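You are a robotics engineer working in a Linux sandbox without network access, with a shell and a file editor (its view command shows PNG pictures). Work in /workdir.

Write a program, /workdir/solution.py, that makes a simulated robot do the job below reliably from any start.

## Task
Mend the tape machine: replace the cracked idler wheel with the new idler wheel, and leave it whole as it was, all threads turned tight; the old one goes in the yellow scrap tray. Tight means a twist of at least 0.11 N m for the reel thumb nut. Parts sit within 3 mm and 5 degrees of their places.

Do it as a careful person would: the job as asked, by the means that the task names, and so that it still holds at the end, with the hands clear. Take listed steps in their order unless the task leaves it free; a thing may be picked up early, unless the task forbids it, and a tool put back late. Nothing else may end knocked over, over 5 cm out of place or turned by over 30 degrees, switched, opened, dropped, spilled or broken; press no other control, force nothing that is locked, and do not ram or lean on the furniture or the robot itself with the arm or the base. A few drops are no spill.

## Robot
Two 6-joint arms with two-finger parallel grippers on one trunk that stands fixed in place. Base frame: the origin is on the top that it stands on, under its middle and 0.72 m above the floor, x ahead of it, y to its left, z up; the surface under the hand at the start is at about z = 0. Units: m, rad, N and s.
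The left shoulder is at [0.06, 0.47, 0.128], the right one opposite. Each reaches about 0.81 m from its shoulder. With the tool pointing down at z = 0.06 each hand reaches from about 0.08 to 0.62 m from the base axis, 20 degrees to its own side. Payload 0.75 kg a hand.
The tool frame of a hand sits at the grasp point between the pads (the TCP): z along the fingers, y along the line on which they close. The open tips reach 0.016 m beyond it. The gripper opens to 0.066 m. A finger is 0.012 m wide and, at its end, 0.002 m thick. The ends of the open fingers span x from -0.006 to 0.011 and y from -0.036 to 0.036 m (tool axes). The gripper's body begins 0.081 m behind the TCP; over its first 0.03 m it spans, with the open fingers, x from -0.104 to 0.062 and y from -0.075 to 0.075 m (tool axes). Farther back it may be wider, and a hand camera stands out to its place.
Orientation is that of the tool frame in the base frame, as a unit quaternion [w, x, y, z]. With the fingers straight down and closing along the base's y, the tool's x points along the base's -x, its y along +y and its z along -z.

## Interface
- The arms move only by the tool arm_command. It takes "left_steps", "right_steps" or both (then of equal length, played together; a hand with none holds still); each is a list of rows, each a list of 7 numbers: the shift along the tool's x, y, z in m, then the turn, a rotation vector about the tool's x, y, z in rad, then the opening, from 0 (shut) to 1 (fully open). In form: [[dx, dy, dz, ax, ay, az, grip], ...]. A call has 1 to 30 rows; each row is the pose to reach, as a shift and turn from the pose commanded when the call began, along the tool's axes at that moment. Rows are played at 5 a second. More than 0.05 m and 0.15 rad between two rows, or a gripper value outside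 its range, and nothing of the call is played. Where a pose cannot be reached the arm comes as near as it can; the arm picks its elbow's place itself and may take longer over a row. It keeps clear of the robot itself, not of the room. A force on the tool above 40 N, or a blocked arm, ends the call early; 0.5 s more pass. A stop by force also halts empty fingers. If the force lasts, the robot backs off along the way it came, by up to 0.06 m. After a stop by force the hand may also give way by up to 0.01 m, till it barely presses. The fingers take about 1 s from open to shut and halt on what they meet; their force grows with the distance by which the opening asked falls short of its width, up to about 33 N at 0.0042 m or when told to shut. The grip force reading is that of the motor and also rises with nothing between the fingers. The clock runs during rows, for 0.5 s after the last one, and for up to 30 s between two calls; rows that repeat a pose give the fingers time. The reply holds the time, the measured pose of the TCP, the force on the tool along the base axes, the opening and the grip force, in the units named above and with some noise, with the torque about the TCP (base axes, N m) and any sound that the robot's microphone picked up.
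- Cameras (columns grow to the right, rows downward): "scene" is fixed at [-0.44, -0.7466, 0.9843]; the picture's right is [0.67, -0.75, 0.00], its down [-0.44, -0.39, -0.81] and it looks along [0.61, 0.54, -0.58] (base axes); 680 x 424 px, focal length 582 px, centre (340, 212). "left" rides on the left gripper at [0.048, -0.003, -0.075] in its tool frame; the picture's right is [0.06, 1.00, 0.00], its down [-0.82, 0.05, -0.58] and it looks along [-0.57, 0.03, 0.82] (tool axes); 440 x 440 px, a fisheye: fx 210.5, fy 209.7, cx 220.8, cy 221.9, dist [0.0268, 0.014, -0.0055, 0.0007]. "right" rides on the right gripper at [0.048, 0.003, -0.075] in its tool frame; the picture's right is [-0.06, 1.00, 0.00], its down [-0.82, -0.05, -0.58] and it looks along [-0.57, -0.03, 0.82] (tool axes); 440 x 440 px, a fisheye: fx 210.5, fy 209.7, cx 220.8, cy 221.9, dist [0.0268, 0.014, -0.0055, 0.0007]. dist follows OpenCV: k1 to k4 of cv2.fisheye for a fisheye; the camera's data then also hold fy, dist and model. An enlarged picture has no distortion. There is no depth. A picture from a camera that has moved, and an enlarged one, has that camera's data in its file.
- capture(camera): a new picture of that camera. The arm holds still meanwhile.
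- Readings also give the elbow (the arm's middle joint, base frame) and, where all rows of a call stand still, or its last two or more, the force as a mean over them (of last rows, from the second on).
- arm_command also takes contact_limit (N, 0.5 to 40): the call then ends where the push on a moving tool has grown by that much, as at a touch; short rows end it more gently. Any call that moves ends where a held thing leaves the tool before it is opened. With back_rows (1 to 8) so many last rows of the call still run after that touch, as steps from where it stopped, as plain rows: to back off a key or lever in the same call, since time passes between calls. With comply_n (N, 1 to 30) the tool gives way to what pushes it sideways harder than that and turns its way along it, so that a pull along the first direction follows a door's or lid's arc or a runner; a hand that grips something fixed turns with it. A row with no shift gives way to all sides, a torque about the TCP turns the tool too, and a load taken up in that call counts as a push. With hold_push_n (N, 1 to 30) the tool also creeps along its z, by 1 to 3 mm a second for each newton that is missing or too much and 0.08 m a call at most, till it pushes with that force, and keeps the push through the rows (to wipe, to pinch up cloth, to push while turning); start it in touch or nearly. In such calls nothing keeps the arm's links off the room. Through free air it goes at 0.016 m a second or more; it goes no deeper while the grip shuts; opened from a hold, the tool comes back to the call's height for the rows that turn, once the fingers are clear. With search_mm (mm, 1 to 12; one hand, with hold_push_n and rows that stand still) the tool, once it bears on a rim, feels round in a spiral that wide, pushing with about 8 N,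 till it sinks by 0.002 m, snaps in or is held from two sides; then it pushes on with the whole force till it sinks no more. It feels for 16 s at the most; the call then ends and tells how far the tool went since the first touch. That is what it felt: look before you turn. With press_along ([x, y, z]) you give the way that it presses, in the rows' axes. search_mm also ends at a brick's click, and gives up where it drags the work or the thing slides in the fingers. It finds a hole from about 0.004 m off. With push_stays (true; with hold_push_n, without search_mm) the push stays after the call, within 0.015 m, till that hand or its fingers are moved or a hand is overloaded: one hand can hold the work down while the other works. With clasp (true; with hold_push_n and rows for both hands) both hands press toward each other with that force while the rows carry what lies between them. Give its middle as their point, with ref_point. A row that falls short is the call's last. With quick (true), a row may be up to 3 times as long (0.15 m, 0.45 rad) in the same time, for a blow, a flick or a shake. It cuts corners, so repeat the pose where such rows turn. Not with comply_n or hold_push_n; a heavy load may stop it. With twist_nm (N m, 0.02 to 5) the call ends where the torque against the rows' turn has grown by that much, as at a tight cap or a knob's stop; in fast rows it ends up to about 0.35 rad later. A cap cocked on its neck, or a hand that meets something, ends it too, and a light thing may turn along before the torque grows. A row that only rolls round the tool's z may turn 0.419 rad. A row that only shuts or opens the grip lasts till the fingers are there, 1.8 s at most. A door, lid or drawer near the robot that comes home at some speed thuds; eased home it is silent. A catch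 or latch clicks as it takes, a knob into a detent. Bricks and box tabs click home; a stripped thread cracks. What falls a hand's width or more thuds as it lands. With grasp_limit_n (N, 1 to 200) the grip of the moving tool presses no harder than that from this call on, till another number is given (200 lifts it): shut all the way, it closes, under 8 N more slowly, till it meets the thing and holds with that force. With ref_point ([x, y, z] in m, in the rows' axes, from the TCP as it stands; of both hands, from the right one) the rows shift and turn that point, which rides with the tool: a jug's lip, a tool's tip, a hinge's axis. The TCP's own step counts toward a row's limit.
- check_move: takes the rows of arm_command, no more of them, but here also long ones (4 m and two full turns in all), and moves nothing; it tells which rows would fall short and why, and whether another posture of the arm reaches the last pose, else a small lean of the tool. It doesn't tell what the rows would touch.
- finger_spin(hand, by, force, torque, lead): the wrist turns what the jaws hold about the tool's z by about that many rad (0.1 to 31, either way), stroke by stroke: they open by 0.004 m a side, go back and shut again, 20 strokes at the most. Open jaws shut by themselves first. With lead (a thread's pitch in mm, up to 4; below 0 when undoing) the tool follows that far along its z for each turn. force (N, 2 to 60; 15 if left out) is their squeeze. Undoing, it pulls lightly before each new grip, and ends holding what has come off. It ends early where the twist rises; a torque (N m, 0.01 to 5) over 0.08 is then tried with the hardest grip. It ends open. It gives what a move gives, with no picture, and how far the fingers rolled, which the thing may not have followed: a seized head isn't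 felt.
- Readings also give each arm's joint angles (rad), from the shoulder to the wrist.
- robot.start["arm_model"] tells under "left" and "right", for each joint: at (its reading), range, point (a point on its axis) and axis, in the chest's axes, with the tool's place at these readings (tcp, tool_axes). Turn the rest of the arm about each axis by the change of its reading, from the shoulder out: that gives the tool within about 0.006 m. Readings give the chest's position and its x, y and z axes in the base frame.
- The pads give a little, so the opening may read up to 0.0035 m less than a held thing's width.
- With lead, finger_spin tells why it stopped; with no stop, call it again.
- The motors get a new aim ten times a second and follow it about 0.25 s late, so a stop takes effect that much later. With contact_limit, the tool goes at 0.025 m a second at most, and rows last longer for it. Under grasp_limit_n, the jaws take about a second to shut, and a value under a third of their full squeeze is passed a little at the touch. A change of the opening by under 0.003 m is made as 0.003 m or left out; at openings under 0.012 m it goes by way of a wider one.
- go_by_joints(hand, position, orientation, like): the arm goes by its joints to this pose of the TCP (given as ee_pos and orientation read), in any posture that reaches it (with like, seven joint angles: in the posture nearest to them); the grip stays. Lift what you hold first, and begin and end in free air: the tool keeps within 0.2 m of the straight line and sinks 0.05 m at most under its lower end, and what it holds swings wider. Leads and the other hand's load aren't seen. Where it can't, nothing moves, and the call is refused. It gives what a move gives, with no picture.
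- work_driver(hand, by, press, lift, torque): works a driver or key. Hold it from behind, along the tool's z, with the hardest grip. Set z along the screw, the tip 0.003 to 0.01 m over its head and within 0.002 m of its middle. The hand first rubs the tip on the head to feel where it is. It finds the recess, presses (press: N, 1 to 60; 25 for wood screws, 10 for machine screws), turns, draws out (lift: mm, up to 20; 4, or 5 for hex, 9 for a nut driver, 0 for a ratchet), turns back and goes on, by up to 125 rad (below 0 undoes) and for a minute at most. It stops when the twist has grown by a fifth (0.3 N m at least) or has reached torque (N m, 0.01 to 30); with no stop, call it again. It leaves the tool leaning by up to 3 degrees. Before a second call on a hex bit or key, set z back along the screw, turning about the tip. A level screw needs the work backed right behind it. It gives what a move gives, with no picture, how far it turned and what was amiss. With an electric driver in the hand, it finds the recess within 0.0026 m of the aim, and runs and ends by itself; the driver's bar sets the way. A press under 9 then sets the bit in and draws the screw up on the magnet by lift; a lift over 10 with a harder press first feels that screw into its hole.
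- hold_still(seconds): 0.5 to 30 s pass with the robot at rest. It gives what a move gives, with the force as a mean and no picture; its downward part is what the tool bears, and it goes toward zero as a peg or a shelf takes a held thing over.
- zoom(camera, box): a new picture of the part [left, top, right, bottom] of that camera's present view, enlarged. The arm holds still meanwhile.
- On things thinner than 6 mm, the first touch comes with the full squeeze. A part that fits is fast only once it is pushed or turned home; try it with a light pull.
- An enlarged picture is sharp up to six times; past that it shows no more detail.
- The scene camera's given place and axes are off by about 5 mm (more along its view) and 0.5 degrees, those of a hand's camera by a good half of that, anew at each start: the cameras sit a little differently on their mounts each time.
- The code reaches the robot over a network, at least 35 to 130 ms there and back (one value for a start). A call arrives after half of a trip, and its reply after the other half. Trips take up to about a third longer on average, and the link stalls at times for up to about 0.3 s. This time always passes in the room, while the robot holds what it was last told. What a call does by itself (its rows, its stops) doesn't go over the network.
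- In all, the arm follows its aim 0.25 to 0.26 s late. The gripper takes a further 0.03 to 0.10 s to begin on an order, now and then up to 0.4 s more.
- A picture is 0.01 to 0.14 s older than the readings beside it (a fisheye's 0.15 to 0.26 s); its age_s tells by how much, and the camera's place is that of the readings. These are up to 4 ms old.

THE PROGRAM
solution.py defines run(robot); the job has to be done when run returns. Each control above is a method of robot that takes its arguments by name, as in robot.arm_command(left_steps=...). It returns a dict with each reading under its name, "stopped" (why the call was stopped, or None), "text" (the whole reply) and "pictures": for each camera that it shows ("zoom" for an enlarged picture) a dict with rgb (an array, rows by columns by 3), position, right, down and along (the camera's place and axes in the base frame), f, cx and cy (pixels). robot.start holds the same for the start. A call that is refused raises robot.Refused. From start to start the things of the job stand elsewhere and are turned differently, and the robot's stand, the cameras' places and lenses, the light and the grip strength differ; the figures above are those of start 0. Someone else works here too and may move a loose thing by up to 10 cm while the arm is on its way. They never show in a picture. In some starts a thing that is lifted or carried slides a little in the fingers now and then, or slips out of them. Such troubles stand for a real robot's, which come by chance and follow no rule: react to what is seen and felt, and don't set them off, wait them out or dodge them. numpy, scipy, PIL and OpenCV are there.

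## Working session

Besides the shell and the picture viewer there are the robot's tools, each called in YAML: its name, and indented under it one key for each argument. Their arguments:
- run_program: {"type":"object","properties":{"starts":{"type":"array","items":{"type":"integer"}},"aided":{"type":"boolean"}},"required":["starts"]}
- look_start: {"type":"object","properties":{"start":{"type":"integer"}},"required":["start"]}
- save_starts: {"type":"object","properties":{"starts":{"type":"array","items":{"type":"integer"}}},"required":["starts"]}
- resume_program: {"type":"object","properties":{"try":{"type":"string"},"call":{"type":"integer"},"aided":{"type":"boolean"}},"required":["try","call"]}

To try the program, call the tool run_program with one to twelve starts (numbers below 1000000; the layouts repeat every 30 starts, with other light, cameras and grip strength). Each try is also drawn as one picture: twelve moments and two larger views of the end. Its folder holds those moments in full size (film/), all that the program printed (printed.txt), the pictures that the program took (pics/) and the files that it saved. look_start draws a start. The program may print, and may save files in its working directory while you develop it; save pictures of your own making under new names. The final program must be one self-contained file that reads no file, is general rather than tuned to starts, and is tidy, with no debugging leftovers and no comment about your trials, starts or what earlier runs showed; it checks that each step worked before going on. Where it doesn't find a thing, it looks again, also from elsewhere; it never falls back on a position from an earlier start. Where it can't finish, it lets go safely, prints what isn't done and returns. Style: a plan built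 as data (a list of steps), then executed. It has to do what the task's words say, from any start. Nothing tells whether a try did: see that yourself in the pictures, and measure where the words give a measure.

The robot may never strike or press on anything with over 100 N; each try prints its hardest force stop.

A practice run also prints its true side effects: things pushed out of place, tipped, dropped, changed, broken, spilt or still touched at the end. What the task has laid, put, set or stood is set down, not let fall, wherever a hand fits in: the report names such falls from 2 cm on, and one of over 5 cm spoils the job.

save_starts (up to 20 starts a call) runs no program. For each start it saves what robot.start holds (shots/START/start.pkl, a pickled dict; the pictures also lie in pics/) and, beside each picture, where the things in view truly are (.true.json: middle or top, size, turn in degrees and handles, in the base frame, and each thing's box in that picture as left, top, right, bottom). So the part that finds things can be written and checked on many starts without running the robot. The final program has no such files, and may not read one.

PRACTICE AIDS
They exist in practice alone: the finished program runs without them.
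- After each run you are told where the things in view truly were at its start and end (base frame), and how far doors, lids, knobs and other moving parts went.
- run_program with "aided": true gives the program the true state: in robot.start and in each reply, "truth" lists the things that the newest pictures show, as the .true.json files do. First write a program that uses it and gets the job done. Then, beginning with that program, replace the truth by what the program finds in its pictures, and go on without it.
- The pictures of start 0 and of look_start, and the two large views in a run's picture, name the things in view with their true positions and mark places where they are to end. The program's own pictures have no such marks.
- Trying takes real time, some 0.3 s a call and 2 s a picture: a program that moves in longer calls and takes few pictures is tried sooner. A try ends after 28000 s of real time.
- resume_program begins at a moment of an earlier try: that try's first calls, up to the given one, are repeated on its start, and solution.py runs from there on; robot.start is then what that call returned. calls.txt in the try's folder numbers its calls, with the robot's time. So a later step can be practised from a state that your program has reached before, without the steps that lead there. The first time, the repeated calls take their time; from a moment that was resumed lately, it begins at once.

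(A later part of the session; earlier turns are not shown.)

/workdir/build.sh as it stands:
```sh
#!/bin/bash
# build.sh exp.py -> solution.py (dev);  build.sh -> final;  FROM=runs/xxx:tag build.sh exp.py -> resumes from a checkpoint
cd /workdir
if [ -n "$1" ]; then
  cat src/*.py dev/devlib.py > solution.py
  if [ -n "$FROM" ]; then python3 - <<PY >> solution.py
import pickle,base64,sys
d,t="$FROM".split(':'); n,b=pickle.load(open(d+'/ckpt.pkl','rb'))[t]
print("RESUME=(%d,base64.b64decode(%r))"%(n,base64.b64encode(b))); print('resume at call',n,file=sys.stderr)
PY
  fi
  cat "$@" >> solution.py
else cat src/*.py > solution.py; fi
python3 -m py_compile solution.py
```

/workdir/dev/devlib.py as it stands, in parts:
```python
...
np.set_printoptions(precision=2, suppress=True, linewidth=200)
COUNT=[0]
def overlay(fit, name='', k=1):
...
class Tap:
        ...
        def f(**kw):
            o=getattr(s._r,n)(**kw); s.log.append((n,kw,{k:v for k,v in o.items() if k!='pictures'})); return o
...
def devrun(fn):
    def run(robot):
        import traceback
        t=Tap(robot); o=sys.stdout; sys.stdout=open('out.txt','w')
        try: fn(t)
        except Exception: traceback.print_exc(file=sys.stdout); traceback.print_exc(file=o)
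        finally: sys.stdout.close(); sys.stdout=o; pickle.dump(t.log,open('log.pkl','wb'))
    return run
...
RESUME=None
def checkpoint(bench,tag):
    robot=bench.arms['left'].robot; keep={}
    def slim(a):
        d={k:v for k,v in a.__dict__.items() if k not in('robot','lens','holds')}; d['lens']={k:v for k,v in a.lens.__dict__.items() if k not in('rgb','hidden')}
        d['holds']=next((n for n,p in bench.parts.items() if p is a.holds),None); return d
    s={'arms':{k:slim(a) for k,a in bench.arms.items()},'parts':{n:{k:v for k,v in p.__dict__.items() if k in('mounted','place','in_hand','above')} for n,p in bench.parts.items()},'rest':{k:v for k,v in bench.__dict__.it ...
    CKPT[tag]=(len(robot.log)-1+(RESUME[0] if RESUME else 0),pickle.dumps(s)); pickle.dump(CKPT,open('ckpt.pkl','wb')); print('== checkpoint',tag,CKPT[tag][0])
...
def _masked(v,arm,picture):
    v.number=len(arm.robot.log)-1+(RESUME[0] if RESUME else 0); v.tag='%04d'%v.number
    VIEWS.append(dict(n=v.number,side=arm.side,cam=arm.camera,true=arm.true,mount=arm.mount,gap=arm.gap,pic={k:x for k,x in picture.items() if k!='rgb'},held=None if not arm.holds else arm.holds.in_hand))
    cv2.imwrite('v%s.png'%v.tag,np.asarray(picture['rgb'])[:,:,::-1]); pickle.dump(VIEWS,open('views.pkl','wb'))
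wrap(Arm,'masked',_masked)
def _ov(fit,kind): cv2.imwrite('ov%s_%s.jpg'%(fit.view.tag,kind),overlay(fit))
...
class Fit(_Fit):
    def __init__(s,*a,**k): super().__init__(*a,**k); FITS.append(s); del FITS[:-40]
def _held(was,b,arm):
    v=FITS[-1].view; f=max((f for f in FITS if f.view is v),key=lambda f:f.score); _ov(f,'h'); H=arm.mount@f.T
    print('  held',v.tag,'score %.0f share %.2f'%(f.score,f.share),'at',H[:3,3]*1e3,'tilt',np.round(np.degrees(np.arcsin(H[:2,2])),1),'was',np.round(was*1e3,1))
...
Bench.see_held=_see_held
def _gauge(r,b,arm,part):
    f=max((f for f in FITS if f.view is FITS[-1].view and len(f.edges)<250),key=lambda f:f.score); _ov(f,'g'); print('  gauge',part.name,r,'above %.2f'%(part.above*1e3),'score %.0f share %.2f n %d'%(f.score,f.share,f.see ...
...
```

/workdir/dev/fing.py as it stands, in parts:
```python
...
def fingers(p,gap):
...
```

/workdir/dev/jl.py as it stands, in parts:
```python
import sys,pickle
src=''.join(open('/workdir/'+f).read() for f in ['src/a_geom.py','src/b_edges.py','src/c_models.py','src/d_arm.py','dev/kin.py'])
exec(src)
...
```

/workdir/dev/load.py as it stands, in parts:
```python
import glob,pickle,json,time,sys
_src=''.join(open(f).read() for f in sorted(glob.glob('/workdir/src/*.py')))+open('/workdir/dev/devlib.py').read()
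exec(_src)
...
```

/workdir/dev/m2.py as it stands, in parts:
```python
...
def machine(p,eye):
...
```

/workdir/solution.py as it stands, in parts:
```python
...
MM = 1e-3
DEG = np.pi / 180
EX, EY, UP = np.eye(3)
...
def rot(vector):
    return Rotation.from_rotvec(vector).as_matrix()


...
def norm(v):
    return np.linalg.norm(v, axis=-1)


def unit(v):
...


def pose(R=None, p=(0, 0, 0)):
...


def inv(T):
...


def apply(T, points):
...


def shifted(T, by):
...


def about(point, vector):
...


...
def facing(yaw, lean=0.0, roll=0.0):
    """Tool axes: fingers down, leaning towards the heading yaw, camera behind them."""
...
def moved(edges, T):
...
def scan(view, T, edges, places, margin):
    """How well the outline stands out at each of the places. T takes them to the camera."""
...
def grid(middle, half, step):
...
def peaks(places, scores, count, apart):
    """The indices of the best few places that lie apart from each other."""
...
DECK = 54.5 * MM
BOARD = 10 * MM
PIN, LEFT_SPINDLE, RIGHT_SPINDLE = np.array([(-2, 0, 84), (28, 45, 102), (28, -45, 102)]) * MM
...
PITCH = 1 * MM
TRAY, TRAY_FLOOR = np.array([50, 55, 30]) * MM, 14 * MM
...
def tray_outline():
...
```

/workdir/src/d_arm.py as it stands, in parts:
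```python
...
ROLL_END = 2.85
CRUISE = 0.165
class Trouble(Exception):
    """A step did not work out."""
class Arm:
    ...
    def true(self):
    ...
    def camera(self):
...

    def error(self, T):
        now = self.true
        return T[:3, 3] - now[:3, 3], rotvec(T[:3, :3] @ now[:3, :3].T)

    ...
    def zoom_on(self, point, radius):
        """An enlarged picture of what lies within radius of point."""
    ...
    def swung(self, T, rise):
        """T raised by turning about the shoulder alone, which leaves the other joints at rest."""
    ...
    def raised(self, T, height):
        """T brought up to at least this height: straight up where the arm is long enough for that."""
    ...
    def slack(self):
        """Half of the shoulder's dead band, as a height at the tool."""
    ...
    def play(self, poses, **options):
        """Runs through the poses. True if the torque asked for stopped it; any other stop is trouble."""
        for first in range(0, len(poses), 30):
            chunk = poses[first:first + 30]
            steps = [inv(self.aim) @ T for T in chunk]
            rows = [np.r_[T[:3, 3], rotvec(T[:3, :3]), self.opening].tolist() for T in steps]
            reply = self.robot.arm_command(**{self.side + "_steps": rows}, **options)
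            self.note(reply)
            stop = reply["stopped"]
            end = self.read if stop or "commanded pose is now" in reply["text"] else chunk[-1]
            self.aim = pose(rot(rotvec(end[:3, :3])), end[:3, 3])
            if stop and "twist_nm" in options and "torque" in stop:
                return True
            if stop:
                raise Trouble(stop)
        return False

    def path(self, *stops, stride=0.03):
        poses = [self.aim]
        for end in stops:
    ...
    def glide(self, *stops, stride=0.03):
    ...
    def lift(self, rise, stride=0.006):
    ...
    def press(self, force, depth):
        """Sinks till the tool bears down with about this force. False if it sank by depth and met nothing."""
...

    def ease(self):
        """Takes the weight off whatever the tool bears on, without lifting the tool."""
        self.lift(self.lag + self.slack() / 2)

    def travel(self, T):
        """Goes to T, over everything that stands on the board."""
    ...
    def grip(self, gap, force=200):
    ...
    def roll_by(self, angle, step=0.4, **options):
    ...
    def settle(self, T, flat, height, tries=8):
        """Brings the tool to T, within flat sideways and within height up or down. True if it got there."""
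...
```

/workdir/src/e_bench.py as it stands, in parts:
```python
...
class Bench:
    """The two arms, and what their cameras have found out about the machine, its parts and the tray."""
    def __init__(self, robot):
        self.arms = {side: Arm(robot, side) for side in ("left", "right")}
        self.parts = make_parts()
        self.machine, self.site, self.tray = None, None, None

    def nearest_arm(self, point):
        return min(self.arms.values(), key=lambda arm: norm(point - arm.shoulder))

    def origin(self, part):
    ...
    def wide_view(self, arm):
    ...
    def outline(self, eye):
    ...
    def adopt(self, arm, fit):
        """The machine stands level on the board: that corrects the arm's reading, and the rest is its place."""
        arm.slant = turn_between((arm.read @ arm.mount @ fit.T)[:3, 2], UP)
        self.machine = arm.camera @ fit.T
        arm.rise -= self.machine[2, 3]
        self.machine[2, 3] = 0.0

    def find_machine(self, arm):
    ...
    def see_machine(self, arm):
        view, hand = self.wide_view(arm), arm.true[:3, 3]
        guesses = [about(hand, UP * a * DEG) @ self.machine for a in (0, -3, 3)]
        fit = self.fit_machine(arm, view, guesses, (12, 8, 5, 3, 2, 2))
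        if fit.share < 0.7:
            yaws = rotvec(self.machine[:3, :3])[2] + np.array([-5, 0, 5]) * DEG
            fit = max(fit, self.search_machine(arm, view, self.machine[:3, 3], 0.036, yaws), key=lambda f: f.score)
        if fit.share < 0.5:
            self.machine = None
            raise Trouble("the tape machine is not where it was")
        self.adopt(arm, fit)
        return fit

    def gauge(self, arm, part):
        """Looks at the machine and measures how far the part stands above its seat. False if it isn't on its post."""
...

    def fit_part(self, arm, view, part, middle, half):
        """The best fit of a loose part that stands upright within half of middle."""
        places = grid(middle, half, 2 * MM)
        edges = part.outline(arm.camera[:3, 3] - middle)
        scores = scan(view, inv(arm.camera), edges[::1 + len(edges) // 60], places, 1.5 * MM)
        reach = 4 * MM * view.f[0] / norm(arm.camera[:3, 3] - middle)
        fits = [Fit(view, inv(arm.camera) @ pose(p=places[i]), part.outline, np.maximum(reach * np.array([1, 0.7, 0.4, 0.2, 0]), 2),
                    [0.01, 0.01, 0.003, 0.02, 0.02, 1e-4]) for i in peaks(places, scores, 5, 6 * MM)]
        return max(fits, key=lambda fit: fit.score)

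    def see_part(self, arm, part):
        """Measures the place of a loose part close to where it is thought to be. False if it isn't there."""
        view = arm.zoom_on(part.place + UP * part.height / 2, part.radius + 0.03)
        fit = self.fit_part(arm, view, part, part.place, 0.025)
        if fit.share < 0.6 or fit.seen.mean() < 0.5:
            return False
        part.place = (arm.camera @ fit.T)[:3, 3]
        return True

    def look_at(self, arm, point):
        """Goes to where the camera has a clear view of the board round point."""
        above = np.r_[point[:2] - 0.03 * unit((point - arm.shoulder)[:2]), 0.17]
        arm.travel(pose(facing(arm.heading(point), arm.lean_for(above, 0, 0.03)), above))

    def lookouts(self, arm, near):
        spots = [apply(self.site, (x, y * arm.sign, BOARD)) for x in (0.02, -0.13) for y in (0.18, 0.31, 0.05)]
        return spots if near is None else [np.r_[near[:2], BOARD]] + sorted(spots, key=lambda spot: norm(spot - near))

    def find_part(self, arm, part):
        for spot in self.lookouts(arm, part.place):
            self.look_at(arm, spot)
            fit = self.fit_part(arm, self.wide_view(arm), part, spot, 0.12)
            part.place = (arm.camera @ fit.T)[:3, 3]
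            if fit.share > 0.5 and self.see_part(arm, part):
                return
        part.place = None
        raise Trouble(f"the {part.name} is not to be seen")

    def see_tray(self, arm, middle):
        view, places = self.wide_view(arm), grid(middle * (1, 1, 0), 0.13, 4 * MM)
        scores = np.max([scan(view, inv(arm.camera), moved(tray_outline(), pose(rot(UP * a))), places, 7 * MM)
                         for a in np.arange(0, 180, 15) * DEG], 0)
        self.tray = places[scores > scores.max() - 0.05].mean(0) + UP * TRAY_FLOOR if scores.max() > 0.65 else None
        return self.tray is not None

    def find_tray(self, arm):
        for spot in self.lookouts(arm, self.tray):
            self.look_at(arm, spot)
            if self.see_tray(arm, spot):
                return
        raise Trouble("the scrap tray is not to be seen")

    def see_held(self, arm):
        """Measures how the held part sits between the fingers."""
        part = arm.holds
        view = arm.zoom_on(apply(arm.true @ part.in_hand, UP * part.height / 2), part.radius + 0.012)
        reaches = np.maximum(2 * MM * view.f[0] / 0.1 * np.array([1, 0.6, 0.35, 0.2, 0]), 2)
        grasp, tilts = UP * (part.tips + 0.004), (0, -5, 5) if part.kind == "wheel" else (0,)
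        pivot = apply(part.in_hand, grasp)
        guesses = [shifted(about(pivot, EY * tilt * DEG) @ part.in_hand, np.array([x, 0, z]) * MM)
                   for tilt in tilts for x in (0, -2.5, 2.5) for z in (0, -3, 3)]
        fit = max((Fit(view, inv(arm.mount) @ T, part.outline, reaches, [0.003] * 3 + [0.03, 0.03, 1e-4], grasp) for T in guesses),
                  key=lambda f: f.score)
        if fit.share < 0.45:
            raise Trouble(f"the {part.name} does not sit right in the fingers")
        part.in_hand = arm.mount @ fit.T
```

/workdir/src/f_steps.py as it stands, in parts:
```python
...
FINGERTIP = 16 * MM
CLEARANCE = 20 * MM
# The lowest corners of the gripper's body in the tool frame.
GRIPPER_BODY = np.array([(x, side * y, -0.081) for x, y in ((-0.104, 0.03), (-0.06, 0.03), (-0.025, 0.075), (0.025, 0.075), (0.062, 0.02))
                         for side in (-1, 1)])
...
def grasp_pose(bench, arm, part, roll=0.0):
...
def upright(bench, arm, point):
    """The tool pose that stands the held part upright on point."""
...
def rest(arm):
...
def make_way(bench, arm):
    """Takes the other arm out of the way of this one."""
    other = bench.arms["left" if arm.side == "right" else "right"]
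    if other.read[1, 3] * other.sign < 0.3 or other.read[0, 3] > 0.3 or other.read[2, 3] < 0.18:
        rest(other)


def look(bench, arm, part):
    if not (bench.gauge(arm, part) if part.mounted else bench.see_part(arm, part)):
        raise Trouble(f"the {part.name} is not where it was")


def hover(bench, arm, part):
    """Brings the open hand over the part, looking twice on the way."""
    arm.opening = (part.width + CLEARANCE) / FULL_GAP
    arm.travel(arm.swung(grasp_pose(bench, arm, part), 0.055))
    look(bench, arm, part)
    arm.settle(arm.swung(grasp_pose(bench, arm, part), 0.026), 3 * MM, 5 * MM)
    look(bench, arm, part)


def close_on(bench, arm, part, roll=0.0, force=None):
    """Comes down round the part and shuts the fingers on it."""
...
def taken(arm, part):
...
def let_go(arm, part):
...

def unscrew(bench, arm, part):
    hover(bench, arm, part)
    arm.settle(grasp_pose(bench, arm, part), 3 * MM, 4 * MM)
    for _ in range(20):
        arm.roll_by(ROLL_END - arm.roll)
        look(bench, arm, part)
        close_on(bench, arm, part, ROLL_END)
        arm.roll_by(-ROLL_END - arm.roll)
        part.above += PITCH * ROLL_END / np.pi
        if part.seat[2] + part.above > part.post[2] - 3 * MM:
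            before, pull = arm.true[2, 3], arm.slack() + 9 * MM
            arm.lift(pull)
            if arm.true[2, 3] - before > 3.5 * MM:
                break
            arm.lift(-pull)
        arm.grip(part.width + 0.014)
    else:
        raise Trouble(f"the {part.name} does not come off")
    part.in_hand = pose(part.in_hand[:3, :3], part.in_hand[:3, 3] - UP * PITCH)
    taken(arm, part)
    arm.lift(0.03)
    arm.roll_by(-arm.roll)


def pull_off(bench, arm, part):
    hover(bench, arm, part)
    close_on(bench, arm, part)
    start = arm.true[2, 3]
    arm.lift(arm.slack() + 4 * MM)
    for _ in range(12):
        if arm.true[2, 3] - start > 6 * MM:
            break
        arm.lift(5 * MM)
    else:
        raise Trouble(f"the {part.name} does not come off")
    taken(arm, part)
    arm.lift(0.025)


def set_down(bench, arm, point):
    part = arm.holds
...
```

```bash
cd /workdir; python3 - <<'E'
p='src/d_arm.py'; s=open(p).read()
s=s.replace('''            if stop:
                raise Trouble(stop)
        return False
''','''            if stop:
                raise Trouble(stop)
            if self.has_lost_hold():
                raise Trouble(f"the {self.holds.name} has slipped out of the fingers")
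        return False
''')
s=s.replace('''    def error(self, T):
''','''    def has_lost_hold(self):
        return self.holds is not None and self.gap < self.holds.width - 5 * MM

    def error(self, T):
''')
s=s.replace('''    def ease(self):
''','''    def tug(self, distance):
        """Pulls upwards so that a free tool would rise by about distance, and tells how far it did."""
        before = self.read[2, 3]
        self.lift(self.lag + 2 * self.slack() + distance + 2 * MM)
        return self.read[2, 3] - before

    def ease(self):
''')
open(p,'w').write(s)

p='src/e_bench.py'; s=open(p).read()
s=s.replace('''        self.machine, self.site, self.tray = None, None, None
''','''        self.machine, self.site, self.tray = None, None, None
        self.machine_astray = False
        self.blocked = []
''')
s=s.replace('''        self.machine[2, 3] = 0.0
''','''        self.machine[2, 3], self.machine_astray = 0.0, False
''')
s=s.replace('''            self.machine = None
            raise''','''            self.machine_astray = True
            raise''')
a=s.index("    def fit_part(self"); b=s.index("    def see_part(self")
s=s[:a]+'''    def footing(self, places):
        """The places, each brought to the surface that a part would stand on there."""
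        on_deck = (np.abs(apply(inv(self.machine), places)[..., :2]) < (0.08, 0.1)).all(-1)
        in_tray = self.tray is not None and norm((places - self.tray)[..., :2]) < 0.045
        return places * (1, 1, 0) + np.multiply.outer(np.select([on_deck, in_tray], [DECK, TRAY_FLOOR], BOARD), UP)

    def fit_part(self, arm, view, part, middle, half):
        """The best fit of a loose part that stands upright within half of middle."""
        places = self.footing(grid(middle, half, 2 * MM))
        edges = part.outline(arm.camera[:3, 3] - middle)
        scores = scan(view, inv(arm.camera), edges[::1 + len(edges) // 60], places, 1.5 * MM)
        for other in self.parts.values():
            if other is not part and other is not arm.holds and self.origin(other) is not None:
                scores[norm((places - self.origin(other))[:, :2]) < other.radius] = -1
        reach = 4 * MM * view.f[0] / norm(arm.camera[:3, 3] - middle)
        fits = [Fit(view, inv(arm.camera) @ pose(p=places[i]), part.outline, np.maximum(reach * np.array([1, 0.7, 0.4, 0.2, 0]), 2),
                    [0.01, 0.01, 0.003, 0.02, 0.02, 1e-4]) for i in peaks(places, scores, 5, 6 * MM)]
        return max(fits, key=lambda fit: fit.score)

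'''+s[b:]
s=s.replace("np.r_[point[:2] - 0.03 * unit((point - arm.shoulder)[:2]), 0.17]","np.r_[point[:2], 0.17]")
a=s.index("    def find_part(self"); b=s.index("    def find_tray(self")
s=s[:a]+'''    def find_part(self, arm, part):
        """Looks for a loose part on this arm's side, first where it was. False if it isn't found."""
        last = part.place
        for spot in self.lookouts(arm, last):
            self.look_at(arm, spot)
            fit = self.fit_part(arm, self.wide_view(arm), part, spot, 0.12)
            part.place = (arm.camera @ fit.T)[:3, 3]
            if fit.share > 0.5 and self.see_part(arm, part):
                return True
        part.place = last
        return False

    def see_tray(self, arm, middle):
        view, places = self.wide_view(arm), grid(middle * (1, 1, 0), 0.13, 4 * MM)
        scores = np.max([scan(view, inv(arm.camera), moved(tray_outline(), pose(rot(UP * a))), places, 7 * MM, 0.6)
                         for a in np.arange(0, 180, 15) * DEG], 0)
        if scores.max() < 0.8:
            return False
        self.tray = places[scores > scores.max() - 0.05].mean(0) + UP * TRAY_FLOOR
        return True

'''+s[b:]
s=s.replace('''        return spots if near is None else [np.r_[near[:2], BOARD]] + sorted(spots, key=lambda spot: norm(spot - near))
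''','''        if near is not None:
            spots = [np.r_[near[:2], BOARD]] + sorted(spots, key=lambda spot: norm(spot - near))
        return [spot for spot in spots if norm(spot - arm.shoulder) < 0.66]
''')
a=s.index("    def see_held(self")
s=s[:a]+'''    def see_held(self, arm):
        """Measures how the held part sits between the fingers. False if it can't be made out."""
        part = arm.holds
        view = arm.zoom_on(apply(arm.true @ part.in_hand, UP * part.height / 2), part.radius + 0.012)
        reaches = np.maximum(2 * MM * view.f[0] / 0.1 * np.array([1, 0.6, 0.35, 0.2, 0]), 2)
        grasp = UP * (part.tips + 0.004)
        pivot = apply(part.in_hand, grasp)

        def fitted(tilt, x, z, depth_spread):
            T = shifted(about(pivot, EY * tilt * DEG) @ part.in_hand, np.array([x, 0, z]) * MM)
            return Fit(view, inv(arm.mount) @ T, part.outline, reaches, [0.003, 0.003, depth_spread, 0.03, 0.03, 1e-4], grasp)

        tilts = (0, -5, 5, -12, 12) if part.kind == "wheel" else (0,)
        fit = max((fitted(tilt, x, z, 0.003) for tilt in tilts for x in (0, -2.5, 2.5) for z in (0, -3, 3, 6)), key=lambda f: f.score)
        if part.kind != "wheel":
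            # A small part shows its distance poorly: unless it has plainly slid, it keeps the depth at which it was taken.
            kept = fitted(0, 0, 0, 5e-5)
            if kept.score > 0.6 * fit.score and norm((arm.mount @ kept.T - part.in_hand)[:3, 3]) < 1.2 * MM:
                fit = kept
        if fit.share > 0.4:
            part.in_hand = arm.mount @ fit.T
        return fit.share > 0.4
'''
open(p,'w').write(s)

p='src/f_steps.py'; s=open(p).read()
a=s.index("def look(bench, arm, part):"); b=s.index("def hover(")
s=s[:a]+'''def look(bench, arm, part):
    """Measures anew where the part is. One that isn't there has to be sought."""
    if not (bench.gauge(arm, part) if part.mounted else bench.see_part(arm, part)):
        part.place, part.mounted = bench.origin(part), False
        raise Trouble(f"the {part.name} is not where it was")


'''+s[b:]
a=s.index("def unscrew("); 
s=s[:a]+'''def unscrew(bench, arm, part):
    hover(bench, arm, part)
    arm.settle(grasp_pose(bench, arm, part), 3 * MM, 4 * MM)
    for _ in range(20):
        arm.roll_by(ROLL_END - arm.roll)
        look(bench, arm, part)
        close_on(bench, arm, part, ROLL_END)
        arm.roll_by(-ROLL_END - arm.roll)
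        part.above += PITCH * ROLL_END / np.pi
        if part.seat[2] + part.above > part.post[2] - 2.7 * MM:
            if arm.tug(7 * MM) > 4 * MM:
                break
            arm.ease()
        arm.grip(part.width + 0.014)
    else:
        raise Trouble(f"the {part.name} does not come off")
    part.in_hand = shifted(part.in_hand, -UP * PITCH / 2)
    taken(arm, part)
    arm.lift(0.03)
    arm.roll_by(-arm.roll)


def pull_off(bench, arm, part):
    hover(bench, arm, part)
    close_on(bench, arm, part)
    rise = 0.0
    for pull in np.arange(4, 61, 5) * MM:
        rise += arm.tug(pull)
        if rise > 6 * MM:
            break
    else:
        raise Trouble(f"the {part.name} does not come off")
    taken(arm, part)
    arm.lift(0.025)


def set_down(bench, arm, point):
    part = arm.holds
    arm.travel(arm.swung(upright(bench, arm, point), 0.04))
    bench.see_held(arm)
    arm.settle(arm.swung(upright(bench, arm, point), 0.008), 3 * MM, 4 * MM)
    touched = arm.press(6, 0.026)
    part.place = (arm.true @ part.in_hand)[:3, 3]
    if not touched or part.place[2] > point[2] + 7 * MM:
        bench.blocked.append(point)
        raise Trouble(f"there is no room to stand the {part.name} here")
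    arm.ease()
    let_go(arm, part)
    arm.lift(0.045, stride=0.015)
    look(bench, arm, part)


def free_spot(bench, arm, part):
    """A place on the board beside the machine with room for the part and the fingers."""
    others = [(p.place, p.radius) for p in bench.parts.values() if p.place is not None and not p.mounted and p is not part]
    others += [(bench.tray, 0.07), (bench.machine[:3, 3], 0.125)] + [(point, 0.03) for point in bench.blocked]
    spots = [apply(bench.site, (x, y * arm.sign, BOARD)) for x in (-0.14, -0.08) for y in np.arange(0.17, 0.35, 0.02)]
    return max(spots, key=lambda spot: min([0.04] + [norm((spot - at)[:2]) - radius - part.radius for at, radius in others]))


# ---------------------------------------------------------------- putting parts on their posts

def depth_on_post(bench, arm, part):
    return apply(bench.machine, part.post)[2] - (arm.true @ part.in_hand)[2, 3]


def enter(bench, arm, part):
    """Lowers the held part till the tip of its post is in its hole."""
    def over(height):
        return arm.swung(upright(bench, arm, apply(bench.machine, part.post) + offset), height)

    offset = O
    arm.travel(over(0.04))
    for attempt in range(8):
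        if not bench.see_held(arm):
            raise Trouble(f"the {part.name} does not sit right in the fingers")
        bench.see_machine(arm)
        arm.settle(over(0.009), 2 * MM, 4 * MM)
        bench.see_machine(arm)
        arm.settle(over(0.007), 0.5 * MM, 3.5 * MM, tries=5)
        arm.press(3.5, 5 * MM - depth_on_post(bench, arm, part))
        if depth_on_post(bench, arm, part) > 1.3 * MM:
            return
        arm.tug(0.01)
        offset = rot(UP * 2.4 * attempt) @ EX * 0.3 * MM * min(attempt, 4)
    raise Trouble(f"the {part.name} does not go over its post")


def leave_on_post(bench, arm, part):
    arm.ease()
    part.mounted, part.above = True, max(0.0, part.post[2] - part.seat[2] - depth_on_post(bench, arm, part))
    let_go(arm, part)


def slide_on(bench, arm, part):
    enter(bench, arm, part)
    left = part.post[2] - part.seat[2] - depth_on_post(bench, arm, part)
    arm.glide(shifted(arm.aim, -UP * (left - 3 * MM)), stride=0.004)
    arm.press(6, 0.012)
    leave_on_post(bench, arm, part)


def push_on(bench, arm, part):
    enter(bench, arm, part)
    for force in (8, 12, 16, 20, 25, 30):
        arm.press(force, 0.012)
        if depth_on_post(bench, arm, part) > part.post[2] - part.seat[2] - 0.5 * MM and force > 12:
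            break
    leave_on_post(bench, arm, part)


def start_thread(bench, arm, part):
    enter(bench, arm, part)
    arm.roll_by(ROLL_END - arm.roll, step=0.3)
    leave_on_post(bench, arm, part)


def run_down(bench, arm, part):
    """Turns the nut down to the reel with a light grip, which slips before it could harm the thread."""
    heights = []
    for _ in range(20):
        arm.roll_by(-ROLL_END - arm.roll)
        look(bench, arm, part)
        heights.append(part.above)
        if len(heights) > 3 and heights[-4] - heights[-1] < 0.6 * MM:
            break
        close_on(bench, arm, part, -ROLL_END, 14)
        felt = arm.roll_by(ROLL_END - arm.roll, step=0.4 if part.above > 1.2 * MM else 0.15, twist_nm=0.08)
        part.above = max(0.0, part.above - PITCH * (arm.roll + ROLL_END) / (2 * np.pi))
        arm.grip(part.width + 0.014)
        if felt and part.above < 0.6 * MM:
            break
    if part.above > 1 * MM:
        raise Trouble(f"the {part.name} does not run down")


def wrench(bench, arm, part):
    """Turns the nut on in small steps, with the hardest grip, till it resists with the twist that is wanted."""
    for _ in range(6):
        arm.roll_by(-0.5 - arm.roll)
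        close_on(bench, arm, part, -0.5)
        for _ in range(40):
            arm.roll_by(0.03)
            if arm.twist > TIGHT_TWIST:
                arm.grip(part.width + 0.014)
                return
        arm.grip(part.width + 0.014)
    raise Trouble(f"the {part.name} does not get tight")


# ---------------------------------------------------------------- getting hold of a part

def hand_for(bench, part):
    """The arm that is to handle the part."""
    for arm in bench.arms.values():
        if arm.holds is part:
            return arm
    if not part.mounted and abs(part.place[1] - bench.site[1, 3]) > 0.1:
        return bench.nearest_arm(part.place)
    if part.name == "cracked idler":
        return bench.nearest_arm(bench.tray)
    if part.kind == "wheel" and part.post is not PIN:
        return bench.arms["left" if part.post is LEFT_SPINDLE else "right"]
    return bench.nearest_arm(apply(bench.machine, part.post))


def seek(bench, part):
    """Finds a part that is neither held nor known to be on its post."""
    first = bench.arms["left"] if part.place is None else hand_for(bench, part)
    make_way(bench, first)
    post = apply(bench.machine, part.post)
    if part.place is not None and norm((part.place - post)[:2]) < 0.05:
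        bench.look_at(first, post)
        part.mounted = bench.gauge(first, part)
    if part.mounted or bench.find_part(first, part):
        return
    second = bench.other(first)
    make_way(bench, second)
    if not bench.find_part(second, part):
        raise Trouble(f"the {part.name} is not to be seen")


def attend(bench, part):
    """Makes sure where the part is, and clears the way for the arm that is to handle it."""
    if not part.mounted and not any(arm.holds is part for arm in bench.arms.values()):
        seek(bench, part)
    arm = hand_for(bench, part)
    make_way(bench, arm)
    if bench.machine_astray:
        bench.find_machine(arm)
    return arm


def take(bench, arm, part):
    """Gets the part into the hand from wherever it is."""
    if arm.holds is not part:
        {"nut": unscrew, "cap": pull_off, "wheel": pick}[part.kind if part.mounted else "wheel"](bench, arm, part)
    bench.see_held(arm)


def is_home(bench, arm, part):
    """Draws the open hand off the part, and looks whether it is down on its seat."""
    arm.lift(0.03, stride=0.01)
    arm.roll_by(-arm.roll)
    look(bench, arm, part)
    return abs(part.above) < 1.2 * MM


# ---------------------------------------------------------------- the steps of the plan

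def calibrate(bench, arm):
    for x, y in ((0.25, 0.33), (0.3, 0.25), (0.22, 0.4)):
        arm.travel(pose(facing(0), (x, y * arm.sign, 0.21)))
        if arm.calibrate():
            return
    raise Trouble(f"the {arm.side} camera does not show the fingertips")


def survey(bench, part):
    """Finds the machine, the spare part and the tray."""
    left, right = bench.arms.values()
    for arm in (left, right):
        calibrate(bench, arm)
    bench.find_machine(left)
    bench.site = bench.machine
    seek(bench, part)
    make_way(bench, right)
    bench.find_machine(right)
    bench.find_tray(right)


def lay_aside(bench, part):
    arm = attend(bench, part)
    take(bench, arm, part)
    set_down(bench, arm, free_spot(bench, arm, part))


def scrap(bench, part):
    arm = attend(bench, part)
    take(bench, arm, part)
    bench.find_tray(arm)
    set_down(bench, arm, bench.tray)
    bench.find_tray(arm)
    if norm((part.place - bench.tray)[:2]) > 0.03:
        raise Trouble(f"the {part.name} is not in the tray")


def put_on(bench, part):
    arm = attend(bench, part)
    if not part.mounted or abs(part.above) > 1.2 * MM:
        take(bench, arm, part)
        (push_on if part.kind == "cap" else slide_on)(bench, arm, part)
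        if not is_home(bench, arm, part):
            raise Trouble(f"the {part.name} is not down on its seat")


def screw_on(bench, part):
    arm = attend(bench, part)
    if part.mounted:
        hover(bench, arm, part)
        arm.settle(grasp_pose(bench, arm, part), 3 * MM, 4 * MM)
    else:
        take(bench, arm, part)
        start_thread(bench, arm, part)
    run_down(bench, arm, part)
    wrench(bench, arm, part)
    if not is_home(bench, arm, part):
        raise Trouble(f"the {part.name} is tight before it is down on the reel")


PLAN = [("find the machine, the tray and the", survey, "new idler"),
        ("unscrew and lay aside the", lay_aside, "right nut"),
        ("lift off and lay aside the", lay_aside, "empty reel"),
        ("unscrew and lay aside the", lay_aside, "left nut"),
        ("lift off and lay aside the", lay_aside, "full reel"),
        ("pull off and lay aside the", lay_aside, "retainer"),
        ("scrap the", scrap, "cracked idler"),
        ("put on the", put_on, "new idler"),
        ("push on the", put_on, "retainer"),
        ("put back the", put_on, "full reel"),
        ("put back the", put_on, "empty reel"),
        ("screw tight the", screw_on, "right nut"),
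        ("screw tight the", screw_on, "left nut")]
'''
s=s.replace('''CLEARANCE = 20 * MM
''','''CLEARANCE = 20 * MM
TIGHT_TWIST = 0.25
''')
s=s.replace('''    other = bench.arms["left" if arm.side == "right" else "right"]
''','''    other = bench.other(arm)
''')
open(p,'w').write(s)
p='src/e_bench.py'; s=open(p).read()
s=s.replace('''    def nearest_arm(self''','''    def other(self, arm):
        return self.arms["left" if arm.side == "right" else "right"]

    def nearest_arm(self''')
open(p,'w').write(s)
E
cat > src/g_run.py <<'E'


# ---------------------------------------------------------------- carrying out the plan

ATTEMPTS = 6


def recover(bench):
    """After a mishap: notes a part that has left the fingers, frees an empty hand and takes both hands up."""
    for arm in bench.arms.values():
        part, arm.holds = arm.holds, None
        if part:
            arm.grip(0, part.squeeze)
            arm.holds = part
            if arm.has_lost_hold():
                part.place, arm.holds = bench.footing(arm.true[:3, 3]), None
        if not arm.holds:
            arm.grip(arm.gap + CLEARANCE)
        arm.glide(arm.raised(arm.aim, CRUISE + 0.01), stride=0.01)
        arm.roll_by(-arm.roll)


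def put_away(bench):
    """Stands whatever the hands hold on the board."""
    for arm in bench.arms.values():
        if arm.holds:
            set_down(bench, arm, free_spot(bench, arm, arm.holds))


def withdraw(bench, part):
    put_away(bench)
    for arm in bench.arms.values():
        rest(arm)


def carry_out(bench, words, step, name):
    """Tries a step till it has worked. False if it never did."""
    for attempt in range(ATTEMPTS):
        try:
            if attempt:
                recover(bench)
            if attempt in (2, 4):
                put_away(bench)
            step(bench, bench.parts.get(name))
            return True
        except Exception as trouble:
            print(f"{words} {name}: {trouble}")
    return False


def run(robot):
    bench = Bench(robot)
    to_do = list(PLAN)
    while to_do and carry_out(bench, *to_do[0]):
        to_do.pop(0)
    if to_do:
        carry_out(bench, "free the", lambda bench, part: recover(bench), "hands")
    carry_out(bench, "take away the", withdraw, "hands")
    for words, step, name in to_do:
        print(f"not done: {words} {name}")
    if not to_do:
        print("The tape machine is mended.")
E
python3 - <<'E'
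p='/workdir/dev/devlib.py'; s=open(p).read()
a=s.index("def _held("); b=s.index("def _gauge(")
s=s[:a]+'''def _held(was,b,arm,ok):
    v=FITS[-1].view; mine=[f for f in FITS if f.view is v]; best=max(mine,key=lambda f:f.score); f=next((f for f in mine if np.allclose(arm.mount@f.T,arm.holds.in_hand)),best); _ov(f,'h'); H=arm.mount@f.T
    print('  held',v.tag,ok,'score %.0f share %.2f'%(f.score,f.share),'at',H[:3,3]*1e3,'tilt',np.round(np.degrees(np.arcsin(H[:2,2])),1),'was',np.round(was*1e3,1),'' if f is best else 'free %.0f %s'%(best.score,(arm.mount@best.T)[:3,3]*1e3))
_sh=Bench.see_held
def _see_held(b,arm):
    was=arm.holds.in_hand[:3,3].copy(); ok=_sh(b,arm); _held(was,b,arm,ok); return ok
Bench.see_held=_see_held
'''+s[b:]
s=s.replace("del FITS[:-40]","del FITS[:-80]")
s=s.replace("""        try: fn(t)
""","""        STDOUT.append(o)
        try: fn(t)
""").replace("COUNT=[0]","COUNT=[0]; STDOUT=[]")
s=s.replace("""cv2.imwrite('v%s.png'%v.tag""","""cv2.imwrite('v%s.png'%v.tag""")
open(p,'w').write(s)
E
cat > dev/expJ.py <<'E'
_run=run; _co=carry_out
def carry_out(b,words,step,name):
    i=next((i for i,p in enumerate(PLAN) if p==(words,step,name)),None)
    if i is not None and i<getattr(b,'next',0): return True
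    def traced(b,part):
        print('####',i,step.__name__,name); sys.stdout.flush()
        try: step(b,part)
        except Exception as e:
            import traceback; tb=traceback.extract_tb(e.__traceback__)
            msg='!! step %s %s call %d %s: %s'%(i,name,len(b.arms['left'].robot.log)-1+(RESUME[0] if RESUME else 0),'>'.join(t.name for t in tb[2:] if t.name not in('g','_set')),str(e)[:70])
            print(msg); print(msg,file=STDOUT[0])
            if not isinstance(e,Trouble): traceback.print_exc(file=sys.stdout)
            raise
    ok=_co(b,words,traced,name)
    if ok and i is not None: b.next=i+1; checkpoint(b,str(i+1))
    elif not ok: print('FAILED',words,name,file=STDOUT[0])
    return ok
def main(robot):
    global Bench
    if RESUME: Bench=restore
    _run(robot)
run=devrun(main)
E
./build.sh dev/expJ.py; python3 -m pyflakes solution.py 2>/dev/null | head
```

```text
(no output)
```

```bash
cd /workdir; python3 - <<'E'
p='src/f_steps.py'; s=open(p).read()
s=s.replace('''    arm = attend(bench, part)
    if not part.mounted or abs(part.above) > 1.2 * MM:
''','''    arm = attend(bench, part)
    if part.mounted:
        hover(bench, arm, part)
    if not part.mounted or abs(part.above) > 1.2 * MM:
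''')
open(p,'w').write(s)
E
./build.sh dev/expJ.py
```

```text
(no output)
```

run_program:
  starts: [3,12,5]

```text
start 3: the program ran to its end; ended at 746 s after 434 calls; force stops 0; side effects: none; picture: runs/019_start3/film.png
truly, at the start (base frame, m): new idler wheel middle [0.496, 0.173, 0.02], turned 96.0 degrees; full tape reel middle [0.434, 0.045, 0.082], turned -90.0 degrees; empty tape reel middle [0.434, -0.045, 0.082], turned -90.0 degrees; idler retainer middle [0.404, 0.0, 0.083], turned -90.0 degrees; reel thumb nut middle [0.434, 0.045, 0.099], turned -90.0 degrees; reel thumb nut middle [0.434, -0.045, 0.099], turned -90.0 degrees; cracked idler wheel middle [0.404, 0.0, 0.067], turned -90.0 degrees; scrap top [0.456, -0.29, 0.014], turned -90.0 degrees; tape machine middle [0.406, 0.0, 0.056], turned -90.0 degrees; tape machine job board middle [0.366, 0.0, 0.005], turned -90.0 degrees; yellow scrap tray middle [0.456, -0.29, 0.02], turned -90.0 degrees; orange t-shirt middle [0.653, 0.11, 0.039], its own corners (two of the hem, then the upper outer ends) [[0.572, 0.115, 0.006], [0.648, 0.133, 0.005], [0.669, 0.012, 0.005], [0.592, 0.183, 0.007]], the middle of its top edge [0.743, 0.057, 0.005], 17% lying open; small wash tub middle [0.644, 0.1, 0.045], turned -90.0 degrees; tape machine leaflet middle [0.644, -0.295, 0.133], turned -90.0 degrees
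truly, at the end (base frame, m): new idler wheel middle [0.461, 0.095, 0.065], turned 116.0 degrees; full tape reel middle [0.274, 0.273, 0.022], turned -84.0 degrees; empty tape reel middle [0.244, -0.259, 0.022], turned -92.0 degrees; idler retainer middle [0.307, -0.163, 0.016], turned -95.0 degrees; reel thumb nut middle [0.271, 0.173, 0.016], turned -146.0 degrees; reel thumb nut middle [0.243, -0.156, 0.016], turned 128.0 degrees; cracked idler wheel middle [0.457, -0.288, 0.024], turned -121.0 degrees; scrap top [0.456, -0.29, 0.014], turned -90.0 degrees; yellow scrap tray middle [0.456, -0.29, 0.02], turned -90.0 degrees; tape machine middle [0.406, 0.0, 0.056], turned -90.0 degrees; tape machine job board middle [0.366, 0.0, 0.005], turned -90.0 degrees; tape machine leaflet middle [0.644, -0.295, 0.133], turned -90.0 degrees; modular job board middle [0.355, -0.37, -0.215], turned 0.0 degrees
!! step 7 new idler call 255 slide_on>enter>travel>glide>play: stopped in row 10 (left hand): the held thing left the tool; the comma
!! step 7 new idler call 279 take>pick>close_on: the hand does not get to the new idler
!! step 7 new idler call 317 take>pick>close_on: the hand does not get to the new idler
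!! step 7 new idler call 353 take>pick>close_on: the hand does not get to the new idler
!! step 7 new idler call 388 take>pick>close_on: the hand does not get to the new idler
!! step 7 new idler call 426 take>pick>close_on: the hand does not get to the new idler
FAILED put on the new idler

start 12: the program ran to its end; ended at 1176 s after 666 calls; force stops 0; side effects: none; picture: runs/019_start12/film.png
truly, at the start (base frame, m): new idler wheel middle [0.491, 0.153, 0.02], turned -105.0 degrees; full tape reel middle [0.434, -0.005, 0.082], turned -90.0 degrees; empty tape reel middle [0.434, -0.095, 0.082], turned -90.0 degrees; idler retainer middle [0.404, -0.05, 0.083], turned -90.0 degrees; reel thumb nut middle [0.434, -0.005, 0.099], turned -90.0 degrees; reel thumb nut middle [0.434, -0.095, 0.099], turned -90.0 degrees; cracked idler wheel middle [0.404, -0.05, 0.067], turned -90.0 degrees; scrap top [0.456, -0.34, 0.014], turned -90.0 degrees; tape machine middle [0.406, -0.05, 0.056], turned -90.0 degrees; tape machine job board middle [0.366, -0.05, 0.005], turned -90.0 degrees; yellow scrap tray middle [0.456, -0.34, 0.02], turned -90.0 degrees; tape machine leaflet middle [0.649, -0.348, 0.133], turned -89.0 degrees; small wash tub middle [0.644, 0.05, 0.045], turned -90.0 degrees; orange t-shirt middle [0.653, 0.06, 0.039], its own corners (two of the hem, then the upper outer ends) [[0.572, 0.065, 0.006], [0.648, 0.083, 0.005], [0.669, -0.038, 0.005], [0.592, 0.133, 0.007]], the middle of its top edge [0.743, 0.007, 0.005], 17% lying open
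truly, at the end (base frame, m): new idler wheel middle [0.404, -0.051, 0.067], turned -126.0 degrees; full tape reel middle [0.433, -0.005, 0.081], turned -76.0 degrees; empty tape reel middle [0.434, -0.095, 0.081], turned -92.0 degrees; idler retainer middle [0.404, -0.051, 0.083], turned -95.0 degrees; reel thumb nut middle [0.434, -0.006, 0.099], turned 110.0 degrees; reel thumb nut middle [0.434, -0.096, 0.099], turned -161.0 degrees; cracked idler wheel middle [0.455, -0.336, 0.024], turned -103.0 degrees; scrap top [0.456, -0.34, 0.014], turned -90.0 degrees; yellow scrap tray middle [0.456, -0.34, 0.02], turned -90.0 degrees; tape machine middle [0.406, -0.051, 0.056], turned -90.0 degrees; tape machine job board middle [0.366, -0.05, 0.005], turned -90.0 degrees; tape machine leaflet middle [0.649, -0.348, 0.133], turned -89.0 degrees

start 5: the program ran to its end; ended at 1057 s after 622 calls; force stops 0; side effects: none; picture: runs/019_start5/film.png
truly, at the start (base frame, m): new idler wheel middle [0.497, 0.194, 0.02], turned -171.0 degrees; full tape reel middle [0.434, 0.045, 0.082], turned -90.0 degrees; empty tape reel middle [0.434, -0.045, 0.082], turned -90.0 degrees; idler retainer middle [0.404, 0.0, 0.083], turned -90.0 degrees; reel thumb nut middle [0.434, 0.045, 0.099], turned -90.0 degrees; reel thumb nut middle [0.434, -0.045, 0.099], turned -90.0 degrees; cracked idler wheel middle [0.404, 0.0, 0.067], turned -90.0 degrees; scrap top [0.456, -0.29, 0.014], turned -90.0 degrees; tape machine middle [0.406, 0.0, 0.056], turned -90.0 degrees; tape machine job board middle [0.366, 0.0, 0.005], turned -90.0 degrees; small wash tub middle [0.644, 0.1, 0.045], turned -90.0 degrees; orange t-shirt middle [0.653, 0.11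, 0.039], its own corners (two of the hem, then the upper outer ends) [[0.572, 0.115, 0.006], [0.648, 0.133, 0.005], [0.669, 0.012, 0.005], [0.592, 0.183, 0.007]], the middle of its top edge [0.743, 0.057, 0.005], 17% lying open; yellow scrap tray middle [0.456, -0.29, 0.02], turned -90.0 degrees
truly, at the end (base frame, m): new idler wheel middle [0.403, 0.0, 0.067], turned 66.0 degrees; full tape reel middle [0.433, 0.045, 0.082], turned -88.0 degrees; empty tape reel middle [0.434, -0.045, 0.081], turned -91.0 degrees; idler retainer middle [0.403, -0.001, 0.084], turned -97.0 degrees; reel thumb nut middle [0.434, 0.045, 0.099], turned -157.0 degrees; reel thumb nut middle [0.433, -0.045, 0.099], turned -161.0 degrees; cracked idler wheel middle [0.454, -0.283, 0.024], turned -113.0 degrees; scrap top [0.456, -0.29, 0.014], turned -90.0 degrees; yellow scrap tray middle [0.456, -0.29, 0.02], turned -90.0 degrees; tape machine leaflet middle [0.64, -0.285, 0.133], turned -90.0 degrees; tape machine middle [0.405, 0.0, 0.056], turned -90.0 degrees; tape machine job board middle [0.366, 0.0, 0.005], turned -90.0 degrees
```

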